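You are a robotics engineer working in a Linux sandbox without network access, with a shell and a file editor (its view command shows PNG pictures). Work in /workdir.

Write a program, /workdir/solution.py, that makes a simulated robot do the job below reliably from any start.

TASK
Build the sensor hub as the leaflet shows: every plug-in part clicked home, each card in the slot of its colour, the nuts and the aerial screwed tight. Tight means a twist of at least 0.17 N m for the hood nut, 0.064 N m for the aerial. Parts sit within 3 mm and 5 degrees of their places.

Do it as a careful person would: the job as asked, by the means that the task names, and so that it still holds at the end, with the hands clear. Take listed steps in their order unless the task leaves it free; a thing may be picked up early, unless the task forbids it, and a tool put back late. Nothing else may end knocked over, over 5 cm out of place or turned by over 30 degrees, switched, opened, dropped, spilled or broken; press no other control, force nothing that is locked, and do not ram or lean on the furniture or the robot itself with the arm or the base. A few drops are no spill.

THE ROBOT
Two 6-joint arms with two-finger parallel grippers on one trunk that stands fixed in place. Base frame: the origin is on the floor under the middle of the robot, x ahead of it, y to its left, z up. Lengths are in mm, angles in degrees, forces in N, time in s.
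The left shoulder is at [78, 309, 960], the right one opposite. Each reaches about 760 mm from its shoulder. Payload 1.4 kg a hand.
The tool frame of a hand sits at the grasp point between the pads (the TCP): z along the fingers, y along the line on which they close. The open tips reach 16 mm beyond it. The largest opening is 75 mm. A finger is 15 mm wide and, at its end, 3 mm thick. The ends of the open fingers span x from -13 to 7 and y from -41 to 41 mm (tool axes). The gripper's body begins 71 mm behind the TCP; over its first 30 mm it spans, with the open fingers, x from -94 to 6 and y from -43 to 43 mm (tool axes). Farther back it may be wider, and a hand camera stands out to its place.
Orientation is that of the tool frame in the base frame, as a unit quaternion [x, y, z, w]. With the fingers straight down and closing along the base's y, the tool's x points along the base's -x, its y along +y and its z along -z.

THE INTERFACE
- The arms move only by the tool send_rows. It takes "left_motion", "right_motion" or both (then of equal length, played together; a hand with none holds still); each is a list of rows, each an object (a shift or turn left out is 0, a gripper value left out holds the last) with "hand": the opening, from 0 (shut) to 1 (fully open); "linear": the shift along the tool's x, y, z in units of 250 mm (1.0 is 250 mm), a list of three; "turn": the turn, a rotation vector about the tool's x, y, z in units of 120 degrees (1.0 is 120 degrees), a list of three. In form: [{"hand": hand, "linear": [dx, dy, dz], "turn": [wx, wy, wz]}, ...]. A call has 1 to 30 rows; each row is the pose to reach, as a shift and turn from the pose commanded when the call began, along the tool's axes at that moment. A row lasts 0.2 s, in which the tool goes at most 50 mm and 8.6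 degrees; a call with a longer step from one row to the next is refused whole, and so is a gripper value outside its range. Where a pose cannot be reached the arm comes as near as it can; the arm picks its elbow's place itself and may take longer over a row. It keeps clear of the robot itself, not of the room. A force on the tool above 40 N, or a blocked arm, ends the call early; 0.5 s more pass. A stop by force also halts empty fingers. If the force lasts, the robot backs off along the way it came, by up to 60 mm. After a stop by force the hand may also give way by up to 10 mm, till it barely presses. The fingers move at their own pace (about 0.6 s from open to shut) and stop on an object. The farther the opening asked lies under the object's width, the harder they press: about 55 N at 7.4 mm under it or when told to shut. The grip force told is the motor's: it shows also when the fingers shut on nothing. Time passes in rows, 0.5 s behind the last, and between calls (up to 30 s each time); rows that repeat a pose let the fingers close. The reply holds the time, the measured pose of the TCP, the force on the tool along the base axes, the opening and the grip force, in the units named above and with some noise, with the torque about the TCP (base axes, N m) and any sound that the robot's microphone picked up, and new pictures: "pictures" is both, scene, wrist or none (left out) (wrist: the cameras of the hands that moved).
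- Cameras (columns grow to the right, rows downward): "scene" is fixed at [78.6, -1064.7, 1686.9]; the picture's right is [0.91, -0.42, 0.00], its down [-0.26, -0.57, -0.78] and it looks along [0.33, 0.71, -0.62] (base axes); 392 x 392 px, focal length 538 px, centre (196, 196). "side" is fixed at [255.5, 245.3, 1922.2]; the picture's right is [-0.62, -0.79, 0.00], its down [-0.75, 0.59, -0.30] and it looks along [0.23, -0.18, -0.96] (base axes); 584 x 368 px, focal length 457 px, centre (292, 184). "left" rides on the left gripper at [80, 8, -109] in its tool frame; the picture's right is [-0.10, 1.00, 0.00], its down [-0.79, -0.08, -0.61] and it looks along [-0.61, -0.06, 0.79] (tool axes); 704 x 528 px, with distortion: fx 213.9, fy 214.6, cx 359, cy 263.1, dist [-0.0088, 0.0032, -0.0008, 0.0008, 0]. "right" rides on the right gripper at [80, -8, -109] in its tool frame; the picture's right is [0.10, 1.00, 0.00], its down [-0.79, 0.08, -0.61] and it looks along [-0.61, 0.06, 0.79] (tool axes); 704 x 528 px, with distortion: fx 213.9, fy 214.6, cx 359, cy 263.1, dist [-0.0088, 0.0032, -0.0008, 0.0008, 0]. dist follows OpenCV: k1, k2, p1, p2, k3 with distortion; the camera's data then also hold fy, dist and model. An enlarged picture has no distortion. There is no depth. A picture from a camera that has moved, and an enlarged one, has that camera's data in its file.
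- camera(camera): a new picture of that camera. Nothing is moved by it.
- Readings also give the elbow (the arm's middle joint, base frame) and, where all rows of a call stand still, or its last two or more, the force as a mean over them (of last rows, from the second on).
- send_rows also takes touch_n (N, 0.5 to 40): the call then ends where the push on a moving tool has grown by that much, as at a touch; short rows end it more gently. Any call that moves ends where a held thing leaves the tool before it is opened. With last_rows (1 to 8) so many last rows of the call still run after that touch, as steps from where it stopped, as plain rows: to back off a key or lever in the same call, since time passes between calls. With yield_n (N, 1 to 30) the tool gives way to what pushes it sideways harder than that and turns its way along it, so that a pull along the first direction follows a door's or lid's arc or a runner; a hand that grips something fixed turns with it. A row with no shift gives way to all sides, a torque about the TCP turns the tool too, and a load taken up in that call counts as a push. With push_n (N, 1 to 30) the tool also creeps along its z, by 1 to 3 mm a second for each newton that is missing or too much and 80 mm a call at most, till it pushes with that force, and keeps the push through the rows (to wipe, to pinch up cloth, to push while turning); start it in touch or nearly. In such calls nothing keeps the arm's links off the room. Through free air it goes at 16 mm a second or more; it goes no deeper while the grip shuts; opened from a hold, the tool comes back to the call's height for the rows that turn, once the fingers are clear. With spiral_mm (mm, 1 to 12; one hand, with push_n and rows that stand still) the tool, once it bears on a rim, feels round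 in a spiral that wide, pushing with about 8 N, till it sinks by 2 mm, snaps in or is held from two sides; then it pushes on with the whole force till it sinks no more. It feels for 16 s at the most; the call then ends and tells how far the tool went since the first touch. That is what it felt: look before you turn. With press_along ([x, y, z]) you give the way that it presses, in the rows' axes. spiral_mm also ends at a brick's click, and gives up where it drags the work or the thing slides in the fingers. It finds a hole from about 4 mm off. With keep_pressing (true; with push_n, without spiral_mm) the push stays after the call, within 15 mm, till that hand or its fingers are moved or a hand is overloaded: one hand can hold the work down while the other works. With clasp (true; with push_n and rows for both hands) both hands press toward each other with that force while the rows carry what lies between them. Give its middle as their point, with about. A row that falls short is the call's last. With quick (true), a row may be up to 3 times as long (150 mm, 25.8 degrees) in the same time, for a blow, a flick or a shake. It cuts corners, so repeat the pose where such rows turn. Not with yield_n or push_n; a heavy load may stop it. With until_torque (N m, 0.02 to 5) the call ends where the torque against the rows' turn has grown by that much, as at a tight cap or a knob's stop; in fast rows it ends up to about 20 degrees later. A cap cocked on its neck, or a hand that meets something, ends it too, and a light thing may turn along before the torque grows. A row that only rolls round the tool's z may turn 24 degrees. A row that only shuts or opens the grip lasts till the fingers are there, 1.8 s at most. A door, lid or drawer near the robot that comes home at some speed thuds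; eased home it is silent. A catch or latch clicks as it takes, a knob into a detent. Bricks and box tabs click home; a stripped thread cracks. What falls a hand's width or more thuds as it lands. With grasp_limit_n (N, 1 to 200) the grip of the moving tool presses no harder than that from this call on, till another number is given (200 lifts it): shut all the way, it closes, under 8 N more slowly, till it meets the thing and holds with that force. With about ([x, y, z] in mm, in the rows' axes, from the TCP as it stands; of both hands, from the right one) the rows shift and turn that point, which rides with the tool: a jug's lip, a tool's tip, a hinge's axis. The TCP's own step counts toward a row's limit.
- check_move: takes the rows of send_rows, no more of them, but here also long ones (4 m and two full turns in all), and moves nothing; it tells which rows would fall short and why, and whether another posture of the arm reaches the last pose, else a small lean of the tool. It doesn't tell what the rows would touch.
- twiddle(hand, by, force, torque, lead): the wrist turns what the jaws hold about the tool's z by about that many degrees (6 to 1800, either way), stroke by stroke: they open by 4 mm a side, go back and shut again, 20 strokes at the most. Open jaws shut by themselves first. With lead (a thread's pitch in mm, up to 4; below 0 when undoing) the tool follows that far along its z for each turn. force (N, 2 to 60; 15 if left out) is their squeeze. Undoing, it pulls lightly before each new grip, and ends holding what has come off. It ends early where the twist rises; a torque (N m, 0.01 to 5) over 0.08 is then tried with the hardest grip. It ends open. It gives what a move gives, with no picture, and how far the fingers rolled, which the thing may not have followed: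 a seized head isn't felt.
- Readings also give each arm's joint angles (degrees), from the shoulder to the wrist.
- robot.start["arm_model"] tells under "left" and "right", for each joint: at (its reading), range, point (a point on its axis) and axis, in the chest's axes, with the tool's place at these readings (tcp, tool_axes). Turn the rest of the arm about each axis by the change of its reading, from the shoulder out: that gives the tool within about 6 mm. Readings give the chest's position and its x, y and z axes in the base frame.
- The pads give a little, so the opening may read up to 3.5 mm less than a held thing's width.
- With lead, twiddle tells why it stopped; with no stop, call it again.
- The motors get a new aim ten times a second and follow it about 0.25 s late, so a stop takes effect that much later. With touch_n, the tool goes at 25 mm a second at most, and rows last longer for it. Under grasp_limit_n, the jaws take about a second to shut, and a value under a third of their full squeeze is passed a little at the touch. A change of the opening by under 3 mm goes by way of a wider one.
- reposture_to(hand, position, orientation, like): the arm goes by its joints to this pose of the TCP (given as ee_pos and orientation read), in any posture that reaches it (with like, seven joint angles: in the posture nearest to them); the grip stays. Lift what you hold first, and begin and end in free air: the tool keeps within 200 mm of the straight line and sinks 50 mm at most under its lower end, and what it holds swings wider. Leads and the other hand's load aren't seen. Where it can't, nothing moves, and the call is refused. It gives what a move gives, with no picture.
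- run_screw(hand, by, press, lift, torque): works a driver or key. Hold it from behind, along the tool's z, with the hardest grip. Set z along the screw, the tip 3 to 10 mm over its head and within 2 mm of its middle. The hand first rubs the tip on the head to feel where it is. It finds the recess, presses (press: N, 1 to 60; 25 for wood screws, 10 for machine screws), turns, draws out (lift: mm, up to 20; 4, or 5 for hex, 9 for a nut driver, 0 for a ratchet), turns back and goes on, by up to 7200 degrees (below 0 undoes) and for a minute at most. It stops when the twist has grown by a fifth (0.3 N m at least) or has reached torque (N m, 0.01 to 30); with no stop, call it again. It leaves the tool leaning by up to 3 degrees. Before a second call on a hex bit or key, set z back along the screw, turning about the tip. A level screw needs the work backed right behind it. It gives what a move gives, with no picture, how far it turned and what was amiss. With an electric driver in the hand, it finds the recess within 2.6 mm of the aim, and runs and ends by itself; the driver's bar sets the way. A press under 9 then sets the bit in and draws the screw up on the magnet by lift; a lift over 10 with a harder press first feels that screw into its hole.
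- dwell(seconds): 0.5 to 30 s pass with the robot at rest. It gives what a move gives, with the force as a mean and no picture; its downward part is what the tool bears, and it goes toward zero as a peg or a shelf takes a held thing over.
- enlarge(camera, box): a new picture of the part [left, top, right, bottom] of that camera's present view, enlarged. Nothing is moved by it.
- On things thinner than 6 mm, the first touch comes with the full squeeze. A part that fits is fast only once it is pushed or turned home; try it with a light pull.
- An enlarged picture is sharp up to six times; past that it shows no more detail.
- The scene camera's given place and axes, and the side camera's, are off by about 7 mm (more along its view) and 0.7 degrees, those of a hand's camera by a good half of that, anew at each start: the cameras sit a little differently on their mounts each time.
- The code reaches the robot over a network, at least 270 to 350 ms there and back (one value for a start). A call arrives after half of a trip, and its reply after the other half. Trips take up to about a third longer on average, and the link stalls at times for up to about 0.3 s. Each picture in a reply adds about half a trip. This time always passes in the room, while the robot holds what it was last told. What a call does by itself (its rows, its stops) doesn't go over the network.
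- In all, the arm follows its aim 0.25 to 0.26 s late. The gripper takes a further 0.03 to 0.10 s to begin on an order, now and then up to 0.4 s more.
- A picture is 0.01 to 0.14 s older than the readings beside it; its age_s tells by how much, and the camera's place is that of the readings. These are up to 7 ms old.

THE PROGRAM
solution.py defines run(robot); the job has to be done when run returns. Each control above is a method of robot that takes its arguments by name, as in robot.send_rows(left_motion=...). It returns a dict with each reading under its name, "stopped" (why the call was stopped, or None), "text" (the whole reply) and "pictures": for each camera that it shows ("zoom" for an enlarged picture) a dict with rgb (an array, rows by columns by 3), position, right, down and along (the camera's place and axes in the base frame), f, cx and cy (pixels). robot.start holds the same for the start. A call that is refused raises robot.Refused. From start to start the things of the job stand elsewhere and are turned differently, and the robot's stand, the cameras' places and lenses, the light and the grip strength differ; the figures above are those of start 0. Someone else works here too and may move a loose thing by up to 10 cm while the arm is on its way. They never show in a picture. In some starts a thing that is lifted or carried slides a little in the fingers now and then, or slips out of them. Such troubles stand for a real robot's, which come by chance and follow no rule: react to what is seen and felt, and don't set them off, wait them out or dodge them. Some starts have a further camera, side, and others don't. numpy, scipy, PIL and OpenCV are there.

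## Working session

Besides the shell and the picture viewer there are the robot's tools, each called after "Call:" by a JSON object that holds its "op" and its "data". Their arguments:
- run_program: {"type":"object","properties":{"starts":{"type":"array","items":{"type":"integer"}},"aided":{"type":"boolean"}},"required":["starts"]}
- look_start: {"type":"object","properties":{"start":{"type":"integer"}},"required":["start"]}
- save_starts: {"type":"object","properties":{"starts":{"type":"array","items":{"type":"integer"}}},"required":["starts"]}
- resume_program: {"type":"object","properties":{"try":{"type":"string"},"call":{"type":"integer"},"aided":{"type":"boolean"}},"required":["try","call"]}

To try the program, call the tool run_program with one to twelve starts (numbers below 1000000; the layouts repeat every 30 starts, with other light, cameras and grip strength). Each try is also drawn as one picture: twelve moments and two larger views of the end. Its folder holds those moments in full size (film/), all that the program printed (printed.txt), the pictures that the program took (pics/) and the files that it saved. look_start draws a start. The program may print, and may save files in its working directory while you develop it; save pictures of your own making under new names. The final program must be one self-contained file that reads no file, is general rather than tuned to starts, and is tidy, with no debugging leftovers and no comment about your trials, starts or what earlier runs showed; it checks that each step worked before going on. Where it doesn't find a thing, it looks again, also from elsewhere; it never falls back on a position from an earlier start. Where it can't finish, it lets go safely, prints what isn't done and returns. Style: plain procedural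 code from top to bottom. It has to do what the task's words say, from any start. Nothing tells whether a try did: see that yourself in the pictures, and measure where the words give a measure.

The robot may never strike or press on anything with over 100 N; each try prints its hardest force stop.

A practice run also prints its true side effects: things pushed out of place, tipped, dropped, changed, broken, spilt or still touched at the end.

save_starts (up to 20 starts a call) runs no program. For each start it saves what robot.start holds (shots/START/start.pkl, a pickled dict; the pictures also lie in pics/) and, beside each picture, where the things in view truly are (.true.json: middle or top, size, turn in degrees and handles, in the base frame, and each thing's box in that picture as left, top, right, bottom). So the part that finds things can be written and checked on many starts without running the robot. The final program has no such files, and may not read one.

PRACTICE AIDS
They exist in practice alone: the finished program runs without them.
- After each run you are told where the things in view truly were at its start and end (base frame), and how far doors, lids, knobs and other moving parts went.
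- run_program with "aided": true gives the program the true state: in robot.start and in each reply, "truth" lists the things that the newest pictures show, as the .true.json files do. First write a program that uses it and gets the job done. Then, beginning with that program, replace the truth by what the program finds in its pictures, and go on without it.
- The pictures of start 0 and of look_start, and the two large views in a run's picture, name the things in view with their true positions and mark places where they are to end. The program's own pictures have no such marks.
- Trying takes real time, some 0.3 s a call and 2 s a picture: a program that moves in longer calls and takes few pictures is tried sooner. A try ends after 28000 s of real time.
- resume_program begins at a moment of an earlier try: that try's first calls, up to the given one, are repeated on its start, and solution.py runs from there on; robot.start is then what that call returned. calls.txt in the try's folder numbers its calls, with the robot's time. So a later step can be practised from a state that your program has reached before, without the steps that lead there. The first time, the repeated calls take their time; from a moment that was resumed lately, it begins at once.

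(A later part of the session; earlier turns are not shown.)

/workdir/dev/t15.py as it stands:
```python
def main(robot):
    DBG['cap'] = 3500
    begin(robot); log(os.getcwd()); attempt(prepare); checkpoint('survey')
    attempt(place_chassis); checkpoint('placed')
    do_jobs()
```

```bash
cd /workdir && cat src/l_drag.py; grep -n "def pointing" -A6 src/a_geo.py; grep -n "TILTS" src/*.py | cut -c1-170; cat ana/mock.py | head -60
```

```text
# ---------------------------------------------------------------- drawing the chassis into reach

SOLE = np.array([(x, y, 0.0) for x in (-150, 150) for y in (-80, 80)])
LIFT = 62
LEAD = vec(40, 40, 0, 0, 0, 15)


def hub_cost(x, y, yaw):
    """How badly the hands reach the screws, and the sockets from the front, with the chassis at a place."""
    hub = upright(x, y, TABLE, yaw)
    screws = apply(hub, np.array([on_chassis(job)[:3, 3] for job in JOBS if job['kind'] in SCREWED]))
    reach = np.min([np.linalg.norm((screws - shoulder(hand)[:3, 3])[:, :2], axis=1) for hand in HANDS], 0)
    return ((np.maximum(0, reach - 435) / 28) ** 2).sum() + (wrap(yaw + 90) / 15) ** 2 + (y / 110) ** 2 + (max(0, 410 - x) / 30) ** 2


def way_between(*stops):
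    """Poses of the chassis, a short step apart, through stops (x, y, yaw)."""
    places = [place for a, b in zip(stops, stops[1:]) for place in np.linspace(a, b, int(norm((b - a) * (1, 1, 2.5)) / 15) + 2)[1:]]
    return [upright(x, y, TABLE, yaw) for x, y, yaw in places]


def swept(way):
    return [apply(pose, SOLE) for pose in way]


def chassis_way():
    """The best way for the chassis to a place where all work on it is in reach, with few parts to clear from it."""
    pose = pose_of(the('chassis'))
    start = vec(*pose[:2, 3], yaw_of(pose))
    fixed = ~WORLD['bench'] & ~footprints([apply(pose, SOLE)])
    outlines = [(8 if thing['kind'] in RAISED else 4 if thing['kind'] == 'hood' else 0.3,
                 np.nonzero(distance_from(footprints([corners_of(thing)])) < MARGIN + 2)) for thing in known(the('chassis'))]

    def trouble(way):
        area = footprints(swept(way))
        return (area & fixed).sum() / 12 + sum(price for price, cells in outlines if area[cells].any())
    goals = sorted((hub_cost(*goal), goal) for goal in itertools.product(range(380, 541, 8), range(-200, 201, 20), range(-130, -49, 10)))
    goals = sorted((cost + trouble([upright(x, y, TABLE, yaw)]), cost, (x, y, yaw)) for cost, (x, y, yaw) in goals[:1500])
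    best = hub_cost(*start) - 1.5, []
    for least, cost, (x, y, yaw) in goals[:60]:
        for angle in [angle for angle in wrap(yaw - start[2]) + vec(-360, 0, 360) if abs(angle) < 230 and least < best[0]]:
            goal = vec(x, y, start[2] + angle)
            for early in ((1, 1, 1), (1, 0, 0), (0, 1, 0), (1, 1, 0), (1, 0, 1), (0, 0, 1)):
                way = way_between(start, np.where(early, goal, start), goal)
                best = min(best, (cost + trouble(way) + len(way) / 25, way), key=first)
    return best[1]


def post_holds(way):
    """For each hand a grasp on one of the chassis's posts, and how many steps of the way both can follow."""
    cloud, way = obstacles(the('chassis')), np.array([pose_of(the('chassis'))] + way)
    way = way[np.maximum.accumulate([abs(yaw_of(inv(way[0]) @ pose)) for pose in way]) < 55]
    holds = {post: [(pinch(*post, PLATE + 35, heading, tilt), tilt) for heading in range(0, 360, 15) for tilt in range(0, 49, 8)] for post in POSTS}
    costs = {(hand, post): np.array([np.maximum.accumulate(np.maximum(reach_cost(hand, way @ hold), reach_cost(hand, raised(way @ hold, LIFT))))
                                     + (tilt / 30) ** 2 for hold, tilt in holds[post]]) for hand in HANDS for post in POSTS}
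    for steps in sorted({len(way) - 1, *range(2, len(way) - 1, 2)} - {0}, reverse=True):
        stops, options = way[[0, steps // 2, steps]], []
        for hand, post in zip(HANDS, sorted(POSTS, key=lambda post: -apply(stops[1], vec(*post, 0))[1])):
            ranked = [(costs[hand, post][i, steps], holds[post][i][0]) for i in np.argsort(costs[hand, post][:, steps])]
            options.append([(cost, hold) for cost, hold in ranked[:40] if cost < np.inf
                            and min(clearance(gripper(40), pose @ hold, cloud, 4) for pose in stops) > 3])
        for (_, left), (_, right) in sorted(itertools.product(*options), key=lambda pair: pair[0][0] + pair[1][0])[:300]:
            if all(arm_gap('left', joints_for('left', raised(pose @ left, a)), joints_for('right', raised(pose @ right, b))) > 40
                   for a, b in ((0, 0), (0, LIFT), (LIFT, LIFT)) for pose in stops):
                return {'left': left, 'right': right}, steps
    return None, 0


def drag(way):
    """Takes the chassis by its posts and slides it along as much of the way as one grasp allows."""
    chassis = the('chassis')
    holds, steps = post_holds(way)
    if steps < 1:
        return
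    for hand in HANDS:
        park(hand)
    for hand in HANDS:
        planned, blocking = pose_of(chassis), len(lying_in(swept(way[:steps]), chassis))
        travel(hand, raised(planned @ holds[hand], LIFT), 40, alone=False)
        discover(hand)
        if not (observe(hand, chassis) or confirm(hand, chassis)):
            return
        if norm(twist(inv(planned) @ pose_of(chassis))) > 20 or len(lying_in(swept(way[:steps]), chassis)) > blocking:
            return
    for hand in HANDS:
        settle(hand, pose_of(chassis) @ holds[hand], 2.5, 3)
    call('send_rows', left_motion=[{'hand': 0}], right_motion=[{'hand': 0}])
    holds = {hand: inv(pose_of(chassis)) @ tool_pose(hand) for hand in HANDS}

    def dragged():
        ends = [(tool_pose(hand)[:2, 3] @ (1, 1j), holds[hand][:2, 3] @ (1, 1j)) for hand in HANDS]
        spin = (ends[0][0] - ends[1][0]) / (ends[0][1] - ends[1][1])
        middle = (ends[0][0] + ends[1][0] - spin / abs(spin) * (ends[0][1] + ends[1][1])) / 2
        return upright(middle.real, middle.imag, TABLE, np.degrees(np.angle(spin)))
    if all(ARMS[hand]['width'] > 5 for hand in HANDS):
        lead, parts = np.eye(4), np.array_split(np.array(way[:steps]), 1 + steps // 5)
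        for part in parts + [parts[-1][-1:]] * 3:
            if not play({hand: paced(hand, [aim_of(hand)] + [limited(joints_for(hand, pose @ lead @ holds[hand])) for pose in part], 10) for hand in HANDS}):
                break
            if norm(twist(inv(dragged()) @ way[steps - 1]) * (1, 1, 1, 2, 2, 2)) < 6:
                break
            lead = from_twist(np.clip(twist(lead) + 0.8 * twist(inv(dragged()) @ part[-1]), -LEAD, LEAD))
        play({hand: paced(hand, [aim_of(hand), ARMS[hand]['q']], 10) for hand in HANDS})
        set_pose(chassis, dragged(), (8, 8, 0.3, 0.1, 0.1, 4))
    call('send_rows', left_motion=[{'hand': 0.55}], right_motion=[{'hand': 0.55}])
    play({hand: leading(hand, line(hand, raised(tool_pose(hand), LIFT)), 25) for hand in HANDS})
    for hand in HANDS:
        observe(hand, chassis)


def place_chassis():
    for _ in range(9):
        way = chassis_way() if search('chassis') else []
        if not way:
            break
        WORLD['goal'] = way[-1]
        clear_area(swept(way), the('chassis'))
        drag(way)
    WORLD.pop('goal', None)
    move_away(out_of_reach)
    if any([make_way(thing) for thing in out_of_reach()]):
        move_away(out_of_reach)
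89:def pointing(yaw, tilt=0.0):
90-    """Fingers down, leaning by tilt so that they point toward the heading yaw."""
91-    return turn(0, 0, yaw) @ turn(0, 180 - tilt, 0)
src/j_grasps.py:10:TILTS = (-35, -24, -12, 0, 10, 20, 28, 36, 43, 48, 52, 55, 57, 59, 62, 66)
src/j_grasps.py:52:    tilts = (0, 4, 8, 12) if kind in SCREWED else TILTS[1:] if kind in BIG else TILTS[1:-4]
src/j_grasps.py:61:            for rest in resting_poses(kind)[1:3] for heading in (0, 180) for tilt in TILTS[1:-7]]
src/j_grasps.py:79:        for angle, tilt in itertools.product(range(0, 360, step), TILTS[-3:] if hold is LEAD_END else TILTS):
src/j_grasps.py:222:    ranked = [np.where(tilts == tilt, row, np.inf) for row in costs for tilt in TILTS]
# kinematic dry run of the whole program from a surveyed state: ana/mock.py run...
import sys,time; sys.path.insert(0,'/workdir/tools'); from off import *
exec(src(*sorted(f[9:] for f in glob.glob('/workdir/src/[a-y]_*.py'))))
V='-v' in sys.argv
class Fake:
    Refused=type('Refused',(Exception,),{})
    def __init__(s): s.q={h:ARMS[h]['q'].copy() for h in HANDS}; s.w={h:75 for h in HANDS}; s.t=0; s.n=0; s.pics=0; s.next={}; s.worst=(99,'')
    def reply(s,text=''):
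        s.n+=1; s.t+=.85; r={'text':text,'stopped':None}
        for h in HANDS: r.update({h+'_ee_pos':apply(shoulder(h),chain(h,s.q[h])[:3,3]),h+'_joint angles':np.insert(s.q[h],2,0),h+'_grip_width':s.w[h]})
        return r
    def reposture_to(s,**k): return s.reply()
    def twiddle(s,hand,**k): s.t+=60; return s.reply('the twist rose')
    def send_rows(s,**k):
        for h in HANDS:
            rows=k.get(h+'_motion')
            if rows:
                assert len(rows)<=30; n=len(rows); last=np.eye(4)
                for r in rows:
                    P=from_twist(np.r_[np.array(r.get('linear',(0,0,0)))*250,np.array(r.get('turn',(0,0,0)))*120]); d=twist(inv(last)@P); last=P
                    assert k.get('quick') or norm(d[:3])<=50 and norm(d[3:])<=8.6,d
                    if 'hand' in r: s.w[h]=r['hand']*75 if r['hand']>0 else s.next.get(h,10)
                if 'linear' in rows[0] and not PUSH[0]: s.q[h]=np.clip(NEXTQ.pop(h,ARMS[h]['aim']),LOWEST,HIGHEST)
        s.t+=.2*n; return s.reply('heard: snap' if PUSH[0] else '')
PUSH=[0]; LOG=[]
def say(*a): LOG.append(' '.join(map(str,a))); V and print(f'  {R.t:.0f}',*a)
def snap(hand,p,m=0): R.pics+=1; R.t+=.8; return {}
def register(*a,**k): return True
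def confirm(h,t): R.pics+=1; return True
def discover(h):
    R.pics+=1
    for t in THINGS: t['found']='anchor' in t
def survey(done,views=None): return []
def look_round(*a): pass
def wrapf(name,f): 
    g=globals()[name]; globals()[name]=lambda *a,**k: f(g,*a,**k)
def f(g,hand,thing,hold): R.next[hand]=hold['width']-1; r=g(hand,thing,hold); R.next.pop(hand); return r
wrapf('close_on',f)
def f(g,*a): PUSH[0]=1; r=g(*a); PUSH[0]=0; return r
wrapf('push_home',f)
def f(g,hand,pose,*a,**k): r=g(hand,pose,*a,**k); R.q[hand]=np.clip(joints_for(hand,pose),LOWEST,HIGHEST); take_readings(R.reply()); return r
wrapf('bear',f)
def f(g,hand,path,*a,**k): NEXTQ[hand]=path[-1]; return g(hand,path,*a,**k)
NEXTQ={}
wrapf('leading',f)
def f(g,hand,job,tool):
    c=g(hand,job,tool); k=job['kind']; gap=min(clearance(gripper(ARMS[hand]['width']),tool(RIMS[k][0]-1,leaning(k,c[0],o)),obstacles(),5) for o in (0,3.5)); gap<2.5 and say(f'gap{gap:.1f}'); return c
wrapf('roomy_corners',f)
def is_caught(*a): R.t+=6; return True
def doubt_of(t): return 1
def feel_bench(*a): R.t+=4; return True
def stays_on(*a): return True
def f(g,hand,job): r=turning_range(hand,goal_of(job),inv(own_pose(ARMS[hand]['held']))); say(f'S{np.ptp(r) if len(r) else 0}'); R.t+=150; return True
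wrapf('screw_home',f)
def tl(P): return f"{180-lean_of(P):.0f}"
def f(g,hand,thing,hold):
    P=pose_of(thing)@hold['pose']; say(f"{thing['kind']}:{hand[0]}{hold['use'][0]}{tl(P)}/{hold['width']:.0f}"+(f" at {place_of(thing).round()} open {hold['opening']-hold['width']:.0f} q {joints_for(hand,P).round()}" if V else '')); return g(hand,thing,hold)
wrapf('pick',f)
def f(g,hand,spot): say('>'+(f'{spot[:2,3].round()} {joints_for(hand,spot@inv(own_pose(ARMS[hand]["held"]))).round()}' if V else '')); return g(hand,spot)
wrapf('put_down',f)
```

```bash
cd /workdir && wc -l src/*.py dev/dbg.py dev/t15.py && cat src/e_state.py src/g_look.py
```

```text
    91 src/a_geo.py
    50 src/b_arm.py
   155 src/c_models.py
   177 src/d_vision.py
   146 src/e_state.py
   161 src/f_move.py
    67 src/g_look.py
   146 src/h_plan.py
   386 src/i_find.py
   270 src/j_grasps.py
   284 src/k_handle.py
   124 src/l_drag.py
   308 src/m_build.py
    30 src/n_main.py
   126 dev/dbg.py
     5 dev/t15.py
  2526 total


# ---------------------------------------------------------------- what is known: one Kalman filter for arms and things

# An arm's errors: of its base, its joints' zeros, its tool, a part that changes as it moves, and its camera's mount.
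ARM_SPREAD = vec(6, 6, 7, 0.6, 0.6, 0.6, 0.2, 0.4, 0.8, 2.5, 1.2, 2.5, 2.3, 2.3, 2.3,
                 0.8, 0.8, 0.8, 0.25, 0.25, 0.25, 3, 3, 3, 0.4, 0.4, 0.4)
SLOTS = {'left': np.arange(27), 'right': np.arange(27, 54)}
WORLD = {}
ARMS = {}
THINGS = []


def begin(robot):
    kinds = [kind for kind, count in COUNTS.items() for _ in range(count)]
    THINGS[:] = [{'kind': kind, 'slots': 54 + 6 * i + np.arange(6), 'found': False, 'hand': None, 'home': None,
                  'failed': [], 'elusive': False}
                 for i, kind in enumerate(kinds)]
    spread = np.concatenate([ARM_SPREAD, ARM_SPREAD, np.zeros(6 * len(kinds))])
    WORLD.update(robot=robot, state=0 * spread, spread=np.diag(spread ** 2), heard=[], suspects=[], lost=True, kept=[], leaflet=np.zeros((0, 3)))
    for hand in HANDS:
        WORLD['state'][SLOTS[hand][2]] = -5
        ARMS[hand] = {'held': None, 'q': np.zeros(6), 'stuck': np.zeros(6), 'synced': False}
    take_readings(robot.start)


def take_readings(reply):
    for hand, arm in ARMS.items():
        if hand + '_ee_pos' in reply:
            q = np.delete(reply[hand + '_joint angles'], 2).astype(float)
            place = apply(shoulder(hand), chain(hand, q)[:3, 3])
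            rates = np.array([apply(shoulder(hand), chain(hand, q + 0.01 * e)[:3, 3]) - place for e in np.eye(6)]) * 100
            q += rates @ np.linalg.solve(rates.T @ rates + 30 * np.eye(3), reply[hand + '_ee_pos'] - place)
            kept, drift = np.exp(-max(0, np.abs(q - arm['q']).max() - 0.3) / 25), SLOTS[hand][15:21]
            WORLD['state'][drift] *= kept
            WORLD['spread'][drift] *= kept
            WORLD['spread'][:, drift] *= kept
            WORLD['spread'][drift, drift] += (1 - kept ** 2) * ARM_SPREAD[15:21] ** 2
            arm.update(q=q, width=reply[hand + '_grip_width'], stuck=arm['stuck'] * (np.abs(q - arm['q']) < 0.05))


def call(name, **arguments):
    reply = getattr(WORLD['robot'], name)(**arguments)
    take_readings(reply)
    WORLD['heard'] += re.findall(r'snap|pop|crack', ' '.join(re.findall(r'heard:.*', reply['text'])))
    if reply['stopped'] or 'out of reach' in reply['text']:
        for arm in ARMS.values():
            arm['synced'] = False
    return reply


def arm_ends(hand):
    error = WORLD['state'][SLOTS[hand]]
    return shoulder(hand) @ from_twist(error[:6]), error[6:12], shift(*error[12:15]) @ from_twist(error[15:21])


def tool_pose(hand, q=None):
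    """Where the tool truly is at the joint readings q, or now."""
    base, zeros, tool = arm_ends(hand)
    return base @ chain(hand, (ARMS[hand]['q'] if q is None else q) + zeros) @ tool


def joints_for(hand, pose):
    base, zeros, tool = arm_ends(hand)
    return unchain(hand, inv(base) @ pose @ inv(tool)) - zeros


def lens(hand):
    error = WORLD['state'][SLOTS[hand]]
    return shift(*error[21:24]) @ mount(hand) @ turn(*error[24:])


def camera_pose(hand, q=None):
    return tool_pose(hand, q) @ lens(hand)


def own_pose(thing):
    """A thing's pose on its carrier."""
    return thing['anchor'] @ from_twist(WORLD['state'][thing['slots']])


def carrier_of(thing):
    """The pose of what a thing moves with: the hand that holds it, the thing on which it is home, or else the room."""
    return tool_pose(thing['hand']) if thing['hand'] else pose_of(thing['home']) if thing['home'] else np.eye(4)


def pose_of(thing):
    return carrier_of(thing) @ own_pose(thing)


def place_of(thing):
    return apply(pose_of(thing), MIDDLES[thing['kind']])


def loosen(thing, slack):
    """Adds doubt to a thing's pose; slack holds shifts and turns along the axes of the room."""
    axes = np.kron(np.eye(2), pose_of(thing)[:3, :3])
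    WORLD['spread'][np.ix_(thing['slots'], thing['slots'])] += axes.T @ np.diag(np.square(slack)) @ axes


def doubt_of(thing):
    """How far off a thing may be on its carrier, in the direction in which that is least known."""
    return np.sqrt(np.linalg.eigvalsh(WORLD['spread'][np.ix_(thing['slots'][:3], thing['slots'][:3])]).max())


def set_pose(thing, pose, slack, hand=None, home=None):
    thing.update(found=True, hand=hand, home=home)
    thing['anchor'] = inv(carrier_of(thing)) @ pose
    WORLD['state'][thing['slots']] = 0
    WORLD['spread'][thing['slots']] = WORLD['spread'][:, thing['slots']] = 0
    loosen(thing, slack)


def things_of(*kinds):
    return [thing for thing in THINGS if thing['kind'] in kinds]


def the(kind):
    return things_of(kind)[0]


def known(*skipped):
    return [thing for thing in THINGS if thing['found'] and not any(thing is other for other in skipped)]


def linearised(function, slots):
    """A pose that depends on the state, and the rates of its twist."""
    pose, rates, state = function(), np.zeros((6, len(WORLD['state']))), WORLD['state']
    for slot in slots:
        state[slot] += 0.01
        rates[:, slot] = twist(inv(pose) @ function()) * 100
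        state[slot] -= 0.01
    return pose, rates


def correct(rates, residual, noise, gate):
    """The filter's update. A measurement far outside what was expected is left out."""
    spread = WORLD['spread']
    inverse = np.linalg.inv(rates @ spread @ rates.T + noise)
    surprise = residual @ inverse @ residual
    if surprise < gate:
        gain = spread @ rates.T @ inverse / max(1, surprise / 25)
        WORLD['state'] += gain @ residual
        spread = spread - gain @ rates @ spread
        WORLD['spread'] = (spread + spread.T) / 2
    return surprise < gate


# ---------------------------------------------------------------- looking with the hand cameras

def snap(hand, points, margin=0.0):
    """An enlarged picture from the hand's camera that shows the points, with a margin (mm) round them."""
    local = apply(inv(camera_pose(hand)), np.atleast_2d(points))
    depth = np.maximum(local[:, 2:], 30)
    pixels, room = local[:, :2] / depth * 214 + (359, 263), margin * 214 / depth
    low, high = np.maximum((pixels - room).min(0), 0), np.minimum((pixels + room).max(0), (704, 528))
    half = np.clip(((high - low) / (704, 528)).max(), 1 / 6, 1) * vec(352, 264)
    middle = np.clip((low + high) / 2, half, (704, 528) - half)
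    return enlarged(hand, [*(middle - half), *(middle + half)])


def enlarged(hand, corners):
    picture = dict(call('enlarge', camera=hand, box=[float(value) for value in corners])['pictures']['zoom'])
    given = frame(picture['position'], np.stack([picture['right'], picture['down'], picture['along']], 1))
    picture.update(hand=hand, q=unchain(hand, inv(shoulder(hand)) @ given @ inv(mount(hand))), width=ARMS[hand]['width'])
    return picture


def seen_from(picture, thing):
    if thing['hand'] == picture['hand']:
        return inv(lens(picture['hand'])) @ own_pose(thing)
    return inv(camera_pose(picture['hand'], picture['q'])) @ pose_of(thing)


def scenery(picture, thing=None):
    """The fingers and the other things in view, in the camera's frame."""
    hand = picture['hand']
    scene = [(finger_shape(picture['width']), inv(lens(hand))),
             (gripper(ARMS[OTHER[hand]]['width']), inv(camera_pose(hand, picture['q'])) @ tool_pose(OTHER[hand]))]
    scene += [(SHAPES[other['kind']], seen_from(picture, other)) for other in known(thing)]
    corners = [apply(pose, np.concatenate([body['points'] for body in shape])) for shape, pose in scene]
    size = picture['rgb'].shape[1::-1]
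    return [item for item, points in zip(scene, corners) if points[:, 2].max() > 20
            and (project(picture, points).max(0) > 0).all() and (project(picture, points).min(0) < size).all()]


def measure(picture, shape, function, slots, others, least, gate, start=None):
    """Fits a shape whose pose in the camera's frame is a function of the state, and corrects the state by it."""
    guess, rates = linearised(function, slots)
    expected = rates @ WORLD['spread'] @ rates.T
    doubt = np.sqrt(np.linalg.eigvalsh(expected[:3, :3]).max()) * picture['f'] / max(guess[2, 3], 60)
    search = min(4 * doubt + 6, 200) if start is None else 6
    pose, share, found, noise = fit(picture, shape, guess, 4 * expected + np.diag([0.25] * 6), others, search, start)
    return share >= least and correct(rates, found, noise, gate)


def register(picture, thing, least=0.55, gate=50, start=None):
    slots = [SLOTS[hand] for hand in {picture['hand'], thing['hand']} - {None}] + [thing['slots']]
    slots = np.concatenate(slots + [the('chassis')['slots']] * bool(thing['home']))
    return measure(picture, SHAPES[thing['kind']], lambda: seen_from(picture, thing), slots, scenery(picture, thing), least, gate, start)


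def observe(hand, thing, margin=10, least=0.55):
    """Takes a picture of a thing and corrects its pose. Tells whether it was seen where it should be."""
    return register(snap(hand, apply(pose_of(thing), CORNERS[thing['kind']]), margin), thing, least)


def find_fingers(hand):
    """Finds how the camera sits on the hand, from the fingers in its picture."""
    picture = snap(hand, apply(tool_pose(hand), np.array([(0, -ARMS[hand]['width'] / 2, 0), (0, ARMS[hand]['width'] / 2, 0)])), 40)
    shape, guess, spread = finger_shape(picture['width']), inv(lens(hand)), np.diag(4 * ARM_SPREAD[21:] ** 2)
    fits = [fit(picture, shape, guess, spread, (), 60, shift(0, 0, away) @ guess) for away in range(-12, 13, 4)]
    measure(picture, shape, lambda: inv(lens(hand)), SLOTS[hand][21:], (), 0.66, 60, max(fits, key=lambda each: each[1])[0])
```

```bash
cd /workdir && cat src/m_build.py src/n_main.py
```

```text
# ---------------------------------------------------------------- building the hub

# How high over its place a part first meets what guides it there, and below which height it is past that.
RIMS = {'board': (6.5, 2.5), 'hood': (13, 3.5), 'nut': (9.5, 7.6), 'aerial': (5.5, 3.8),
        **{kind: (SOCKETS[kind][2], SOCKETS[kind][2] + 0.3) for kind in SOCKETS}, **{colour: (20, 13) for colour in CARDS}}
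# For what is screwed on: the grip under which the fingers slip when it is tight, and the twist to reach.
TIGHT = {'nut': (36, 0.26), 'aerial': (30, 0.13)}
# How far a plug leans when it is set into its socket, and how far it is then drawn back from the socket's corner.
LEAN = 7
SETBACK = 3.5


def see_hub(picture, job):
    """Corrects the poses of the hub's large parts by a picture. Tells whether the one that a job builds on was seen."""
    seen = {kind: register(picture, the(kind)) for kind in BIG[::-1] if kind == 'chassis' or the(kind)['home']}
    return seen[job['base']]


def look_at_job(hands, job, thing):
    """Looks at a job's place and its part with each of the hands. Tells whether both were seen."""
    base = part = False
    for hand in hands:
        big = job['kind'] in BIG
        picture = snap(hand, corners_of(the('chassis')) if big else np.array([goal_of(job)[:3, 3], place_of(thing)]), 10 if big else 60)
        if not (seen := see_hub(picture, job)) and hand == hands[-1] and not base:
            loosen(the('chassis'), (15, 15, 0, 0, 0, 5))
            seen = see_hub(picture, job)
        base |= seen
        part |= see_held(picture, thing)
    return base and part


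def height_over(job, thing):
    return apply(inv(goal_of(job)), pose_of(thing)[:3, 3])[2]


def way_round(hand, job):
    """Which way round the held part is to go on: a nut at the start of a stroke, a fuse as suits the hand."""
    if job['kind'] in SCREWED:
        return turn(0, 0, next(iter(turning_range(hand, goal_of(job), inv(own_pose(ARMS[hand]['held'])))), 0) - 6)
    turns, cloud = [turn(0, 0, angle) for angle in range(0, 360, SYMMETRY.get(job['kind'], 360))], obstacles()
    tools = [goal_of(job) @ way @ inv(own_pose(ARMS[hand]['held'])) for way in turns]
    return turns[np.argmin([reach_cost(hand, pose) + min(9, crowding(ARMS[hand]['width'] + 4, pose, cloud, 2.5)) for pose in tools])]


def watching(hand, job, tool):
    """Brings the other hand to where its camera sees the job from another side. Gives the hands that see it."""
    kind = job['kind']
    target = apply(goal_of(job), vec(80 * SIDE[hand], 0, CORNERS[kind][:, 2].max()) if kind in BIG else vec(0, 0, RIMS[kind][0] + 5))
    view = viewpoint(OTHER[hand], target, 240 if kind in BIG else 210, 55, working=joints_for(hand, tool(0)))
    if view is None:
        return [hand]
    travel(OTHER[hand], view, 75, alone=False)
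    return [hand, OTHER[hand]]


def line_up(hand, job, tool):
    """Brings the held part to a little over its place, by sight. Gives the hands that watch, or none if that fails."""
    kind, thing = job['kind'], ARMS[hand]['held']
    heights = (100, 55, 22) if kind == 'hood' else (90, 45, 16) if kind == 'board' else RIMS[kind][0] + vec(35, 9)
    if min(leeway(joints_for(hand, tool(height))) for height in (0, HEADROOM[kind])) < -1:
        return []
    loosen(the('chassis'), (0.3, 0.3, 0, 0, 0, 0.1))
    travel(hand, tool(heights[0]))
    hands = watching(hand, job, tool) if kind not in SOCKETS and holding(hand) else [hand]
    for height in heights[1:]:
        seen = holding(hand) and look_at_job(hands, job, thing)
        if holding(hand) and hands == [hand] and (not seen or doubt_of(thing) > 1.6):
            hands = watching(hand, job, tool)
            seen = look_at_job(hands, job, thing)
        if not seen:
            return []
        settle(hand, tool(height), 2, 2, goal_of(job)[:3, 3])
        if miss_of(hand, tool(height), pose_of(thing)[:3, 3])[0] > 10:
            return []
    return hands


def leaning(kind, corner, offset):
    """A plug's pose over its socket when it leans toward a corner of it, drawn back from that by an offset."""
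    low = shift(*corner * HOLDS[kind][2:4] / 2, 0)
    return shift(*-offset * corner, 0) @ low @ turn(-LEAN * corner[1], LEAN * corner[0], 0) @ inv(low)


def roomy_corners(hand, job, tool):
    """The corners of a socket toward which the held plug can lean, the best first."""
    cloud, kind, corners = obstacles(), job['kind'], np.array(list(itertools.product((-1.0, 1.0), repeat=2)))
    costs = np.zeros(4)
    for (i, corner), offset in itertools.product(enumerate(corners), (0, SETBACK)):
        pose = tool(RIMS[kind][0] - 1, leaning(kind, corner, offset))
        costs[i] += min(20, reach_cost(hand, pose)) + (5 - clearance(gripper(ARMS[hand]['width']), pose, cloud, 5)) ** 2 / 8
    return [corners[i] for i in np.argsort(costs) if costs[i] < costs.min() + 1.5]


def tuck_in(hand, job, tool, corner):
    """Sets a leaning plug down with its low corner in the socket, pushes that into the socket's corner, and rights it."""
    kind, rim = job['kind'], RIMS[job['kind']][0]
    point, way = apply(goal_of(job), vec(0, 0, rim)), goal_of(job)[:3, :2] @ corner
    settle(hand, tool(rim, leaning(kind, corner, SETBACK)), 1.2, 3, point, 3.5)
    bear(hand, tool(rim - 2, leaning(kind, corner, SETBACK)), point, 2, 4)
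    cornered, righted = joints_for(hand, tool(rim - 1.5, leaning(kind, corner, 0))), joints_for(hand, tool(rim - 1.5))
    path = [*np.linspace(ARMS[hand]['q'], cornered, 8)[1:], *np.linspace(cornered, righted, 11), *[righted] * 11]
    sideways, down = np.interp(range(30), (0, 7, 19, 22), (0.8, 3, 3, 0)), np.interp(range(30), (12, 20, 25, 28), (3, 7, 7, 1))
    play({hand: leading(hand, path, 1000) + (np.outer(sideways, way) - np.outer(down, (0, 0, 1))) @ yielding(hand, point)[:, :3].T})


def lower_in(hand, job, tool):
    """Lowers the held part straight into what guides it to its place."""
    kind, point, rim = job['kind'], goal_of(job)[:3, 3], RIMS[job['kind']][0]
    settle(hand, tool(rim), 0.6, 5, point + (0, 0, rim), *((5, 115) if kind in BIG else (3, 30)))
    bear(hand, tool(rim - 10 if kind in SCREWED else 0), point, 3, 7)


def is_caught(hand, job):
    """Tugs a part that stands on a stud to and fro, which also leads it over the stud's middle. Tells whether it stays put."""
    thing, point, here = ARMS[hand]['held'], goal_of(job)[:3, 3], tool_pose(hand)
    way, ends = 8 * unit((point - pose_of(thing)[:3, 3]) * (1, 1, 0)), []
    for tug in (way, -way):
        play({hand: leading(hand, [joints_for(hand, shift(*tug) @ here)], 3) - 2.5 * yielding(hand, point)[:, 2]})
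        ends.append(pose_of(thing)[:2, 3])
    play({hand: leading(hand, [joints_for(hand, here)], 4) - 2.5 * yielding(hand, point)[:, 2]})
    return norm(ends[0] - ends[1]) < 6


def is_in_place(job, thing):
    """Whether a part is past the rim of what guides it; a large one has to be down in its place."""
    kind, (rim, past) = job['kind'], RIMS[job['kind']]
    points = CORNERS[kind] * (1, 1, 0) * (kind in BIG)
    off = apply(inv(goal_of(job)) @ pose_of(thing), points) - points
    height, aside = off[:, 2].max(), np.linalg.norm(off[:, :2], axis=1).max()
    return height < past and aside < 2 + min(rim - height, 7) / 2


def has_entered(hands, job, thing):
    loosen(thing, (1, 1, 2, 1, 1, 1) if job['kind'] in BIG else (0.3, 0.3, 0.4, 0.5, 0.5, 0.5))
    return (look_at_job(hands, job, thing) or job['kind'] not in BIG) and is_in_place(job, thing)


def clicked(since):
    return WORLD['heard'][since:][-1:] == ['snap']


def grip_anew(hand):
    """Lets a part settle in its socket and takes it again a little higher up. Tells whether the fingers have it."""
    arm, thing = ARMS[hand], ARMS[hand]['held']
    pose = pose_of(thing)
    play({hand: [resting(hand)] * 3}, arm['width'] + 6)
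    slide(hand, raised(tool_pose(hand), 2 + (pose @ arm['hold']['pose'] - tool_pose(hand))[2, 3]), pace=6)
    grip(hand, 0)
    set_pose(thing, pose, (1, 1, 1.5, 3, 3, 1), hand)
    return abs(arm['width'] + 1 - arm['hold']['width']) < 3


def push_home(hand, job, tool, since):
    """Bears down on a plug-in part, harder each time, till it has clicked.

    While the board lies loose, one that is all the way down counts without a click: a pull would lift the board."""
    thing, give = ARMS[hand]['held'], -yielding(hand, goal_of(job)[:3, 3])[:, 2]
    for force in (18, 24, 29):
        if force > 18 and not clicked(since) and height_over(job, thing) < min(RIMS[job['kind']][0] - 1.5, 8) and not grip_anew(hand):
            let_go(hand)
            break
        if not clicked(since):
            rest = resting(hand, joints_for(hand, tool(0)))
            play({hand: [rest + give * part for part in [*np.linspace(6, force, 7), force, force, *np.linspace(force, 2, 5)]]})
    return clicked(since) or (not the('hood')['home'] and height_over(job, thing) < 2)


def twist_of(hand):
    """The torque that the wrist's roll joint exerts beyond its friction."""
    return np.radians(abs(ARMS[hand]['aim'] - ARMS[hand]['q'])[5] - FRICTION[5]) * STIFFNESS[5]


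def stays_on(hand):
    """Pulls lightly at the held part. Tells whether its thread holds it."""
    here = tool_pose(hand)
    play({hand: leading(hand, [joints_for(hand, raised(here, 8))], 4)})
    rise = (tool_pose(hand) - here)[2, 3]
    play({hand: [resting(hand)] * 2})
    return rise < 4.5


def screw_home(hand, job):
    """Turns a nut or the aerial down its thread stroke by stroke, till two slow tries have met the twist that it needs."""
    thing, (squeeze, wanted), point = ARMS[hand]['held'], TIGHT[job['kind']], goal_of(job)[:3, 3]
    hold, width = inv(own_pose(thing)), ARMS[hand]['width']
    angles = turning_range(hand, goal_of(job), hold)
    if len(angles) < 9:
        return False

    def stroke(height, sweep, step=20):
        return [joints_for(hand, goal_of(job) @ upright(0, 0, height, angles[0] - angle) @ hold) for angle in np.linspace(0, sweep, int(sweep / step) + 2)]

    def pressing(path, pace):
        aims = leading(hand, path, pace)
        return {hand: aims[:1] + list(aims[1:] - 1.5 * yielding(hand, point)[:, 2])}

    def resists():
        for q in stroke(height, min(55, sweep), 8)[1:]:
            if not play(pressing([q], 18)) or twist_of(hand) > wanted:
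                return ARMS[hand]['synced']
        return False
    park(OTHER[hand])
    height, sweep, stiff, tight, turned = height_over(job, thing), np.ptp(angles), False, 0, 0
    for _ in range(2 * int(3000 / sweep) + 6):
        grip(hand, 0, grasp_limit_n=squeeze)
        if abs(ARMS[hand]['width'] - width) > 4:
            grip(hand, width + 10, grasp_limit_n=200)
            let_go(hand)
            lose(thing)
            return False
        if stiff:
            stiff = resists()
            tight += stiff
        else:
            stiff = not play(pressing(stroke(height, sweep)[1:], 130), quick=True, until_torque=wanted) or twist_of(hand) > wanted
            if not turned and not stays_on(hand):
                grip(hand, 0, grasp_limit_n=200)
                return False
            turned += sweep
        if tight == 2 or turned > 4000:
            break
        grip(hand, width + 26)
        height, back = 1.5, (angles[0] - yaw_of(inv(goal_of(job)) @ pose_of(thing)) + 30) % 360 - 30
        follow(hand, stroke(9, max(back, 0))[::-1], 130, quick=True)
        settle(hand, tool_pose(hand, stroke(height, 0)[0]), 1.5, 3)
    grip(hand, width + 10, grasp_limit_n=200)
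    if not tight:
        print(f"The {job['kind']} turns on and on, and may not be tight.")
    return True


def set_home(job, thing):
    kind, turned = job['kind'], yaw_of(inv(goal_of(job)) @ pose_of(thing))
    slack = (0.5, 0.5, 0.3, 0.1, 0.1, 0.2) if kind in BIG else (0.3, 0.3, 0.5, 1, 1, 1)
    set_pose(thing, goal_of(job) @ turn(0, 0, turned - wrap(turned, SYMMETRY.get(kind, 360))), slack, home=the(job['base']))
    job['done'] = True


def fit_in(hand, job):
    """Puts the held part in its place, and lets go of it once it is home."""
    thing, kind, way = ARMS[hand]['held'], job['kind'], way_round(hand, job)

    def tool(height, lean=np.eye(4)):
        return goal_of(job) @ shift(0, 0, height) @ lean @ way @ inv(own_pose(thing))
    job['failed'].append((hand, ARMS[hand]['hold']['pose']))
    for number in range(6):
        if number % 2 == 0 or abs(yaw_of(inv(tool(0)) @ tool_pose(hand))) > 30:
            hands = line_up(hand, job, tool)
        elif hands == [hand]:
            hands = watching(hand, job, tool)
        if not (hands and holding(hand) and (look_at_job(hands, job, thing) or kind not in BIG)):
            return
        since = len(WORLD['heard'])
        if kind in SOCKETS:
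            corners = roomy_corners(hand, job, tool)
            tuck_in(hand, job, tool, corners[number % len(corners)])
        else:
            lower_in(hand, job, tool)
        if clicked(since) or ((kind not in SCREWED or is_caught(hand, job)) and has_entered(hands, job, thing)):
            if kind in BIG or (screw_home(hand, job) if kind in SCREWED else push_home(hand, job, tool, since)):
                job['failed'].pop()
                if thing['hand']:
                    let_go(hand)
                return set_home(job, thing)
        if not holding(hand):
            return
        slide(hand, raised(tool_pose(hand), max(4, RIMS[kind][0] + 9 - height_over(job, thing))), pace=12)
        loosen(thing, np.array((1.2, 1.2, 1.2, 2, 2, 0.5)) * (kind not in BIG))


def check_board():
    """Looks from two sides whether the board still sits on its pins, and puts it back if it does not."""
    job, board, seen = JOBS[0], the('board'), False
    if not job['done'] or the('hood')['home']:
        return
    set_pose(board, pose_of(board), (3, 3, 3, 2, 2, 2))
    for hand in HANDS:
        if (view := viewpoint(hand, goal_of(job)[:3, 3], 300)) is not None:
            travel(hand, view, 75)
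            loosen(the('chassis'), (2, 2, 0, 0, 0, 1))
            picture = snap(hand, corners_of(the('chassis')), 15)
            seen |= register(picture, the('chassis')) & register(picture, board)
    if seen and is_in_place(job, board):
        return set_home(job, board)
    job['done'] = False
    do_job(job)


def do_job(job):
    """Fetches a part and fits it, with several tries. The board is checked before it is covered, and after a setback on it."""
    for number in range(6):
        if not job['done'] and (job['kind'] == 'hood' or (number and job['base'] == 'board')):
            check_board()
        hand = fetch(job) if not job['done'] and (job['base'] == 'chassis' or the(job['base'])['home']) else None
        if hand is None:
            break
        fit_in(hand, job)
        set_aside(hand)


def prepare():
    pictures = survey(lambda: False)
    look_for_lost()
    if search('chassis'):
        map_table(pictures)


def attempt(step, *arguments):
    """Runs a step. If the robot refuses a call in it, the hands put down what they hold."""
    for action in (lambda: step(*arguments), clear_hands):
        try:
            return action()
        except WORLD['robot'].Refused as refusal:
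            print('Refused:', refusal)
            for arm in ARMS.values():
                arm['synced'] = False


def clear_hands():
    for hand in HANDS:
        set_aside(hand)
    for hand in HANDS:
        park(hand)


def run(robot):
    begin(robot)
    attempt(prepare)
    if the('chassis')['found']:
        attempt(place_chassis)
        for job in JOBS:
            attempt(do_job, job)
    attempt(clear_hands)
    undone = [job['kind'] for job in JOBS if not job['done']]
    print('Not done: ' + ', '.join(undone) if undone else 'The hub is built.')
```

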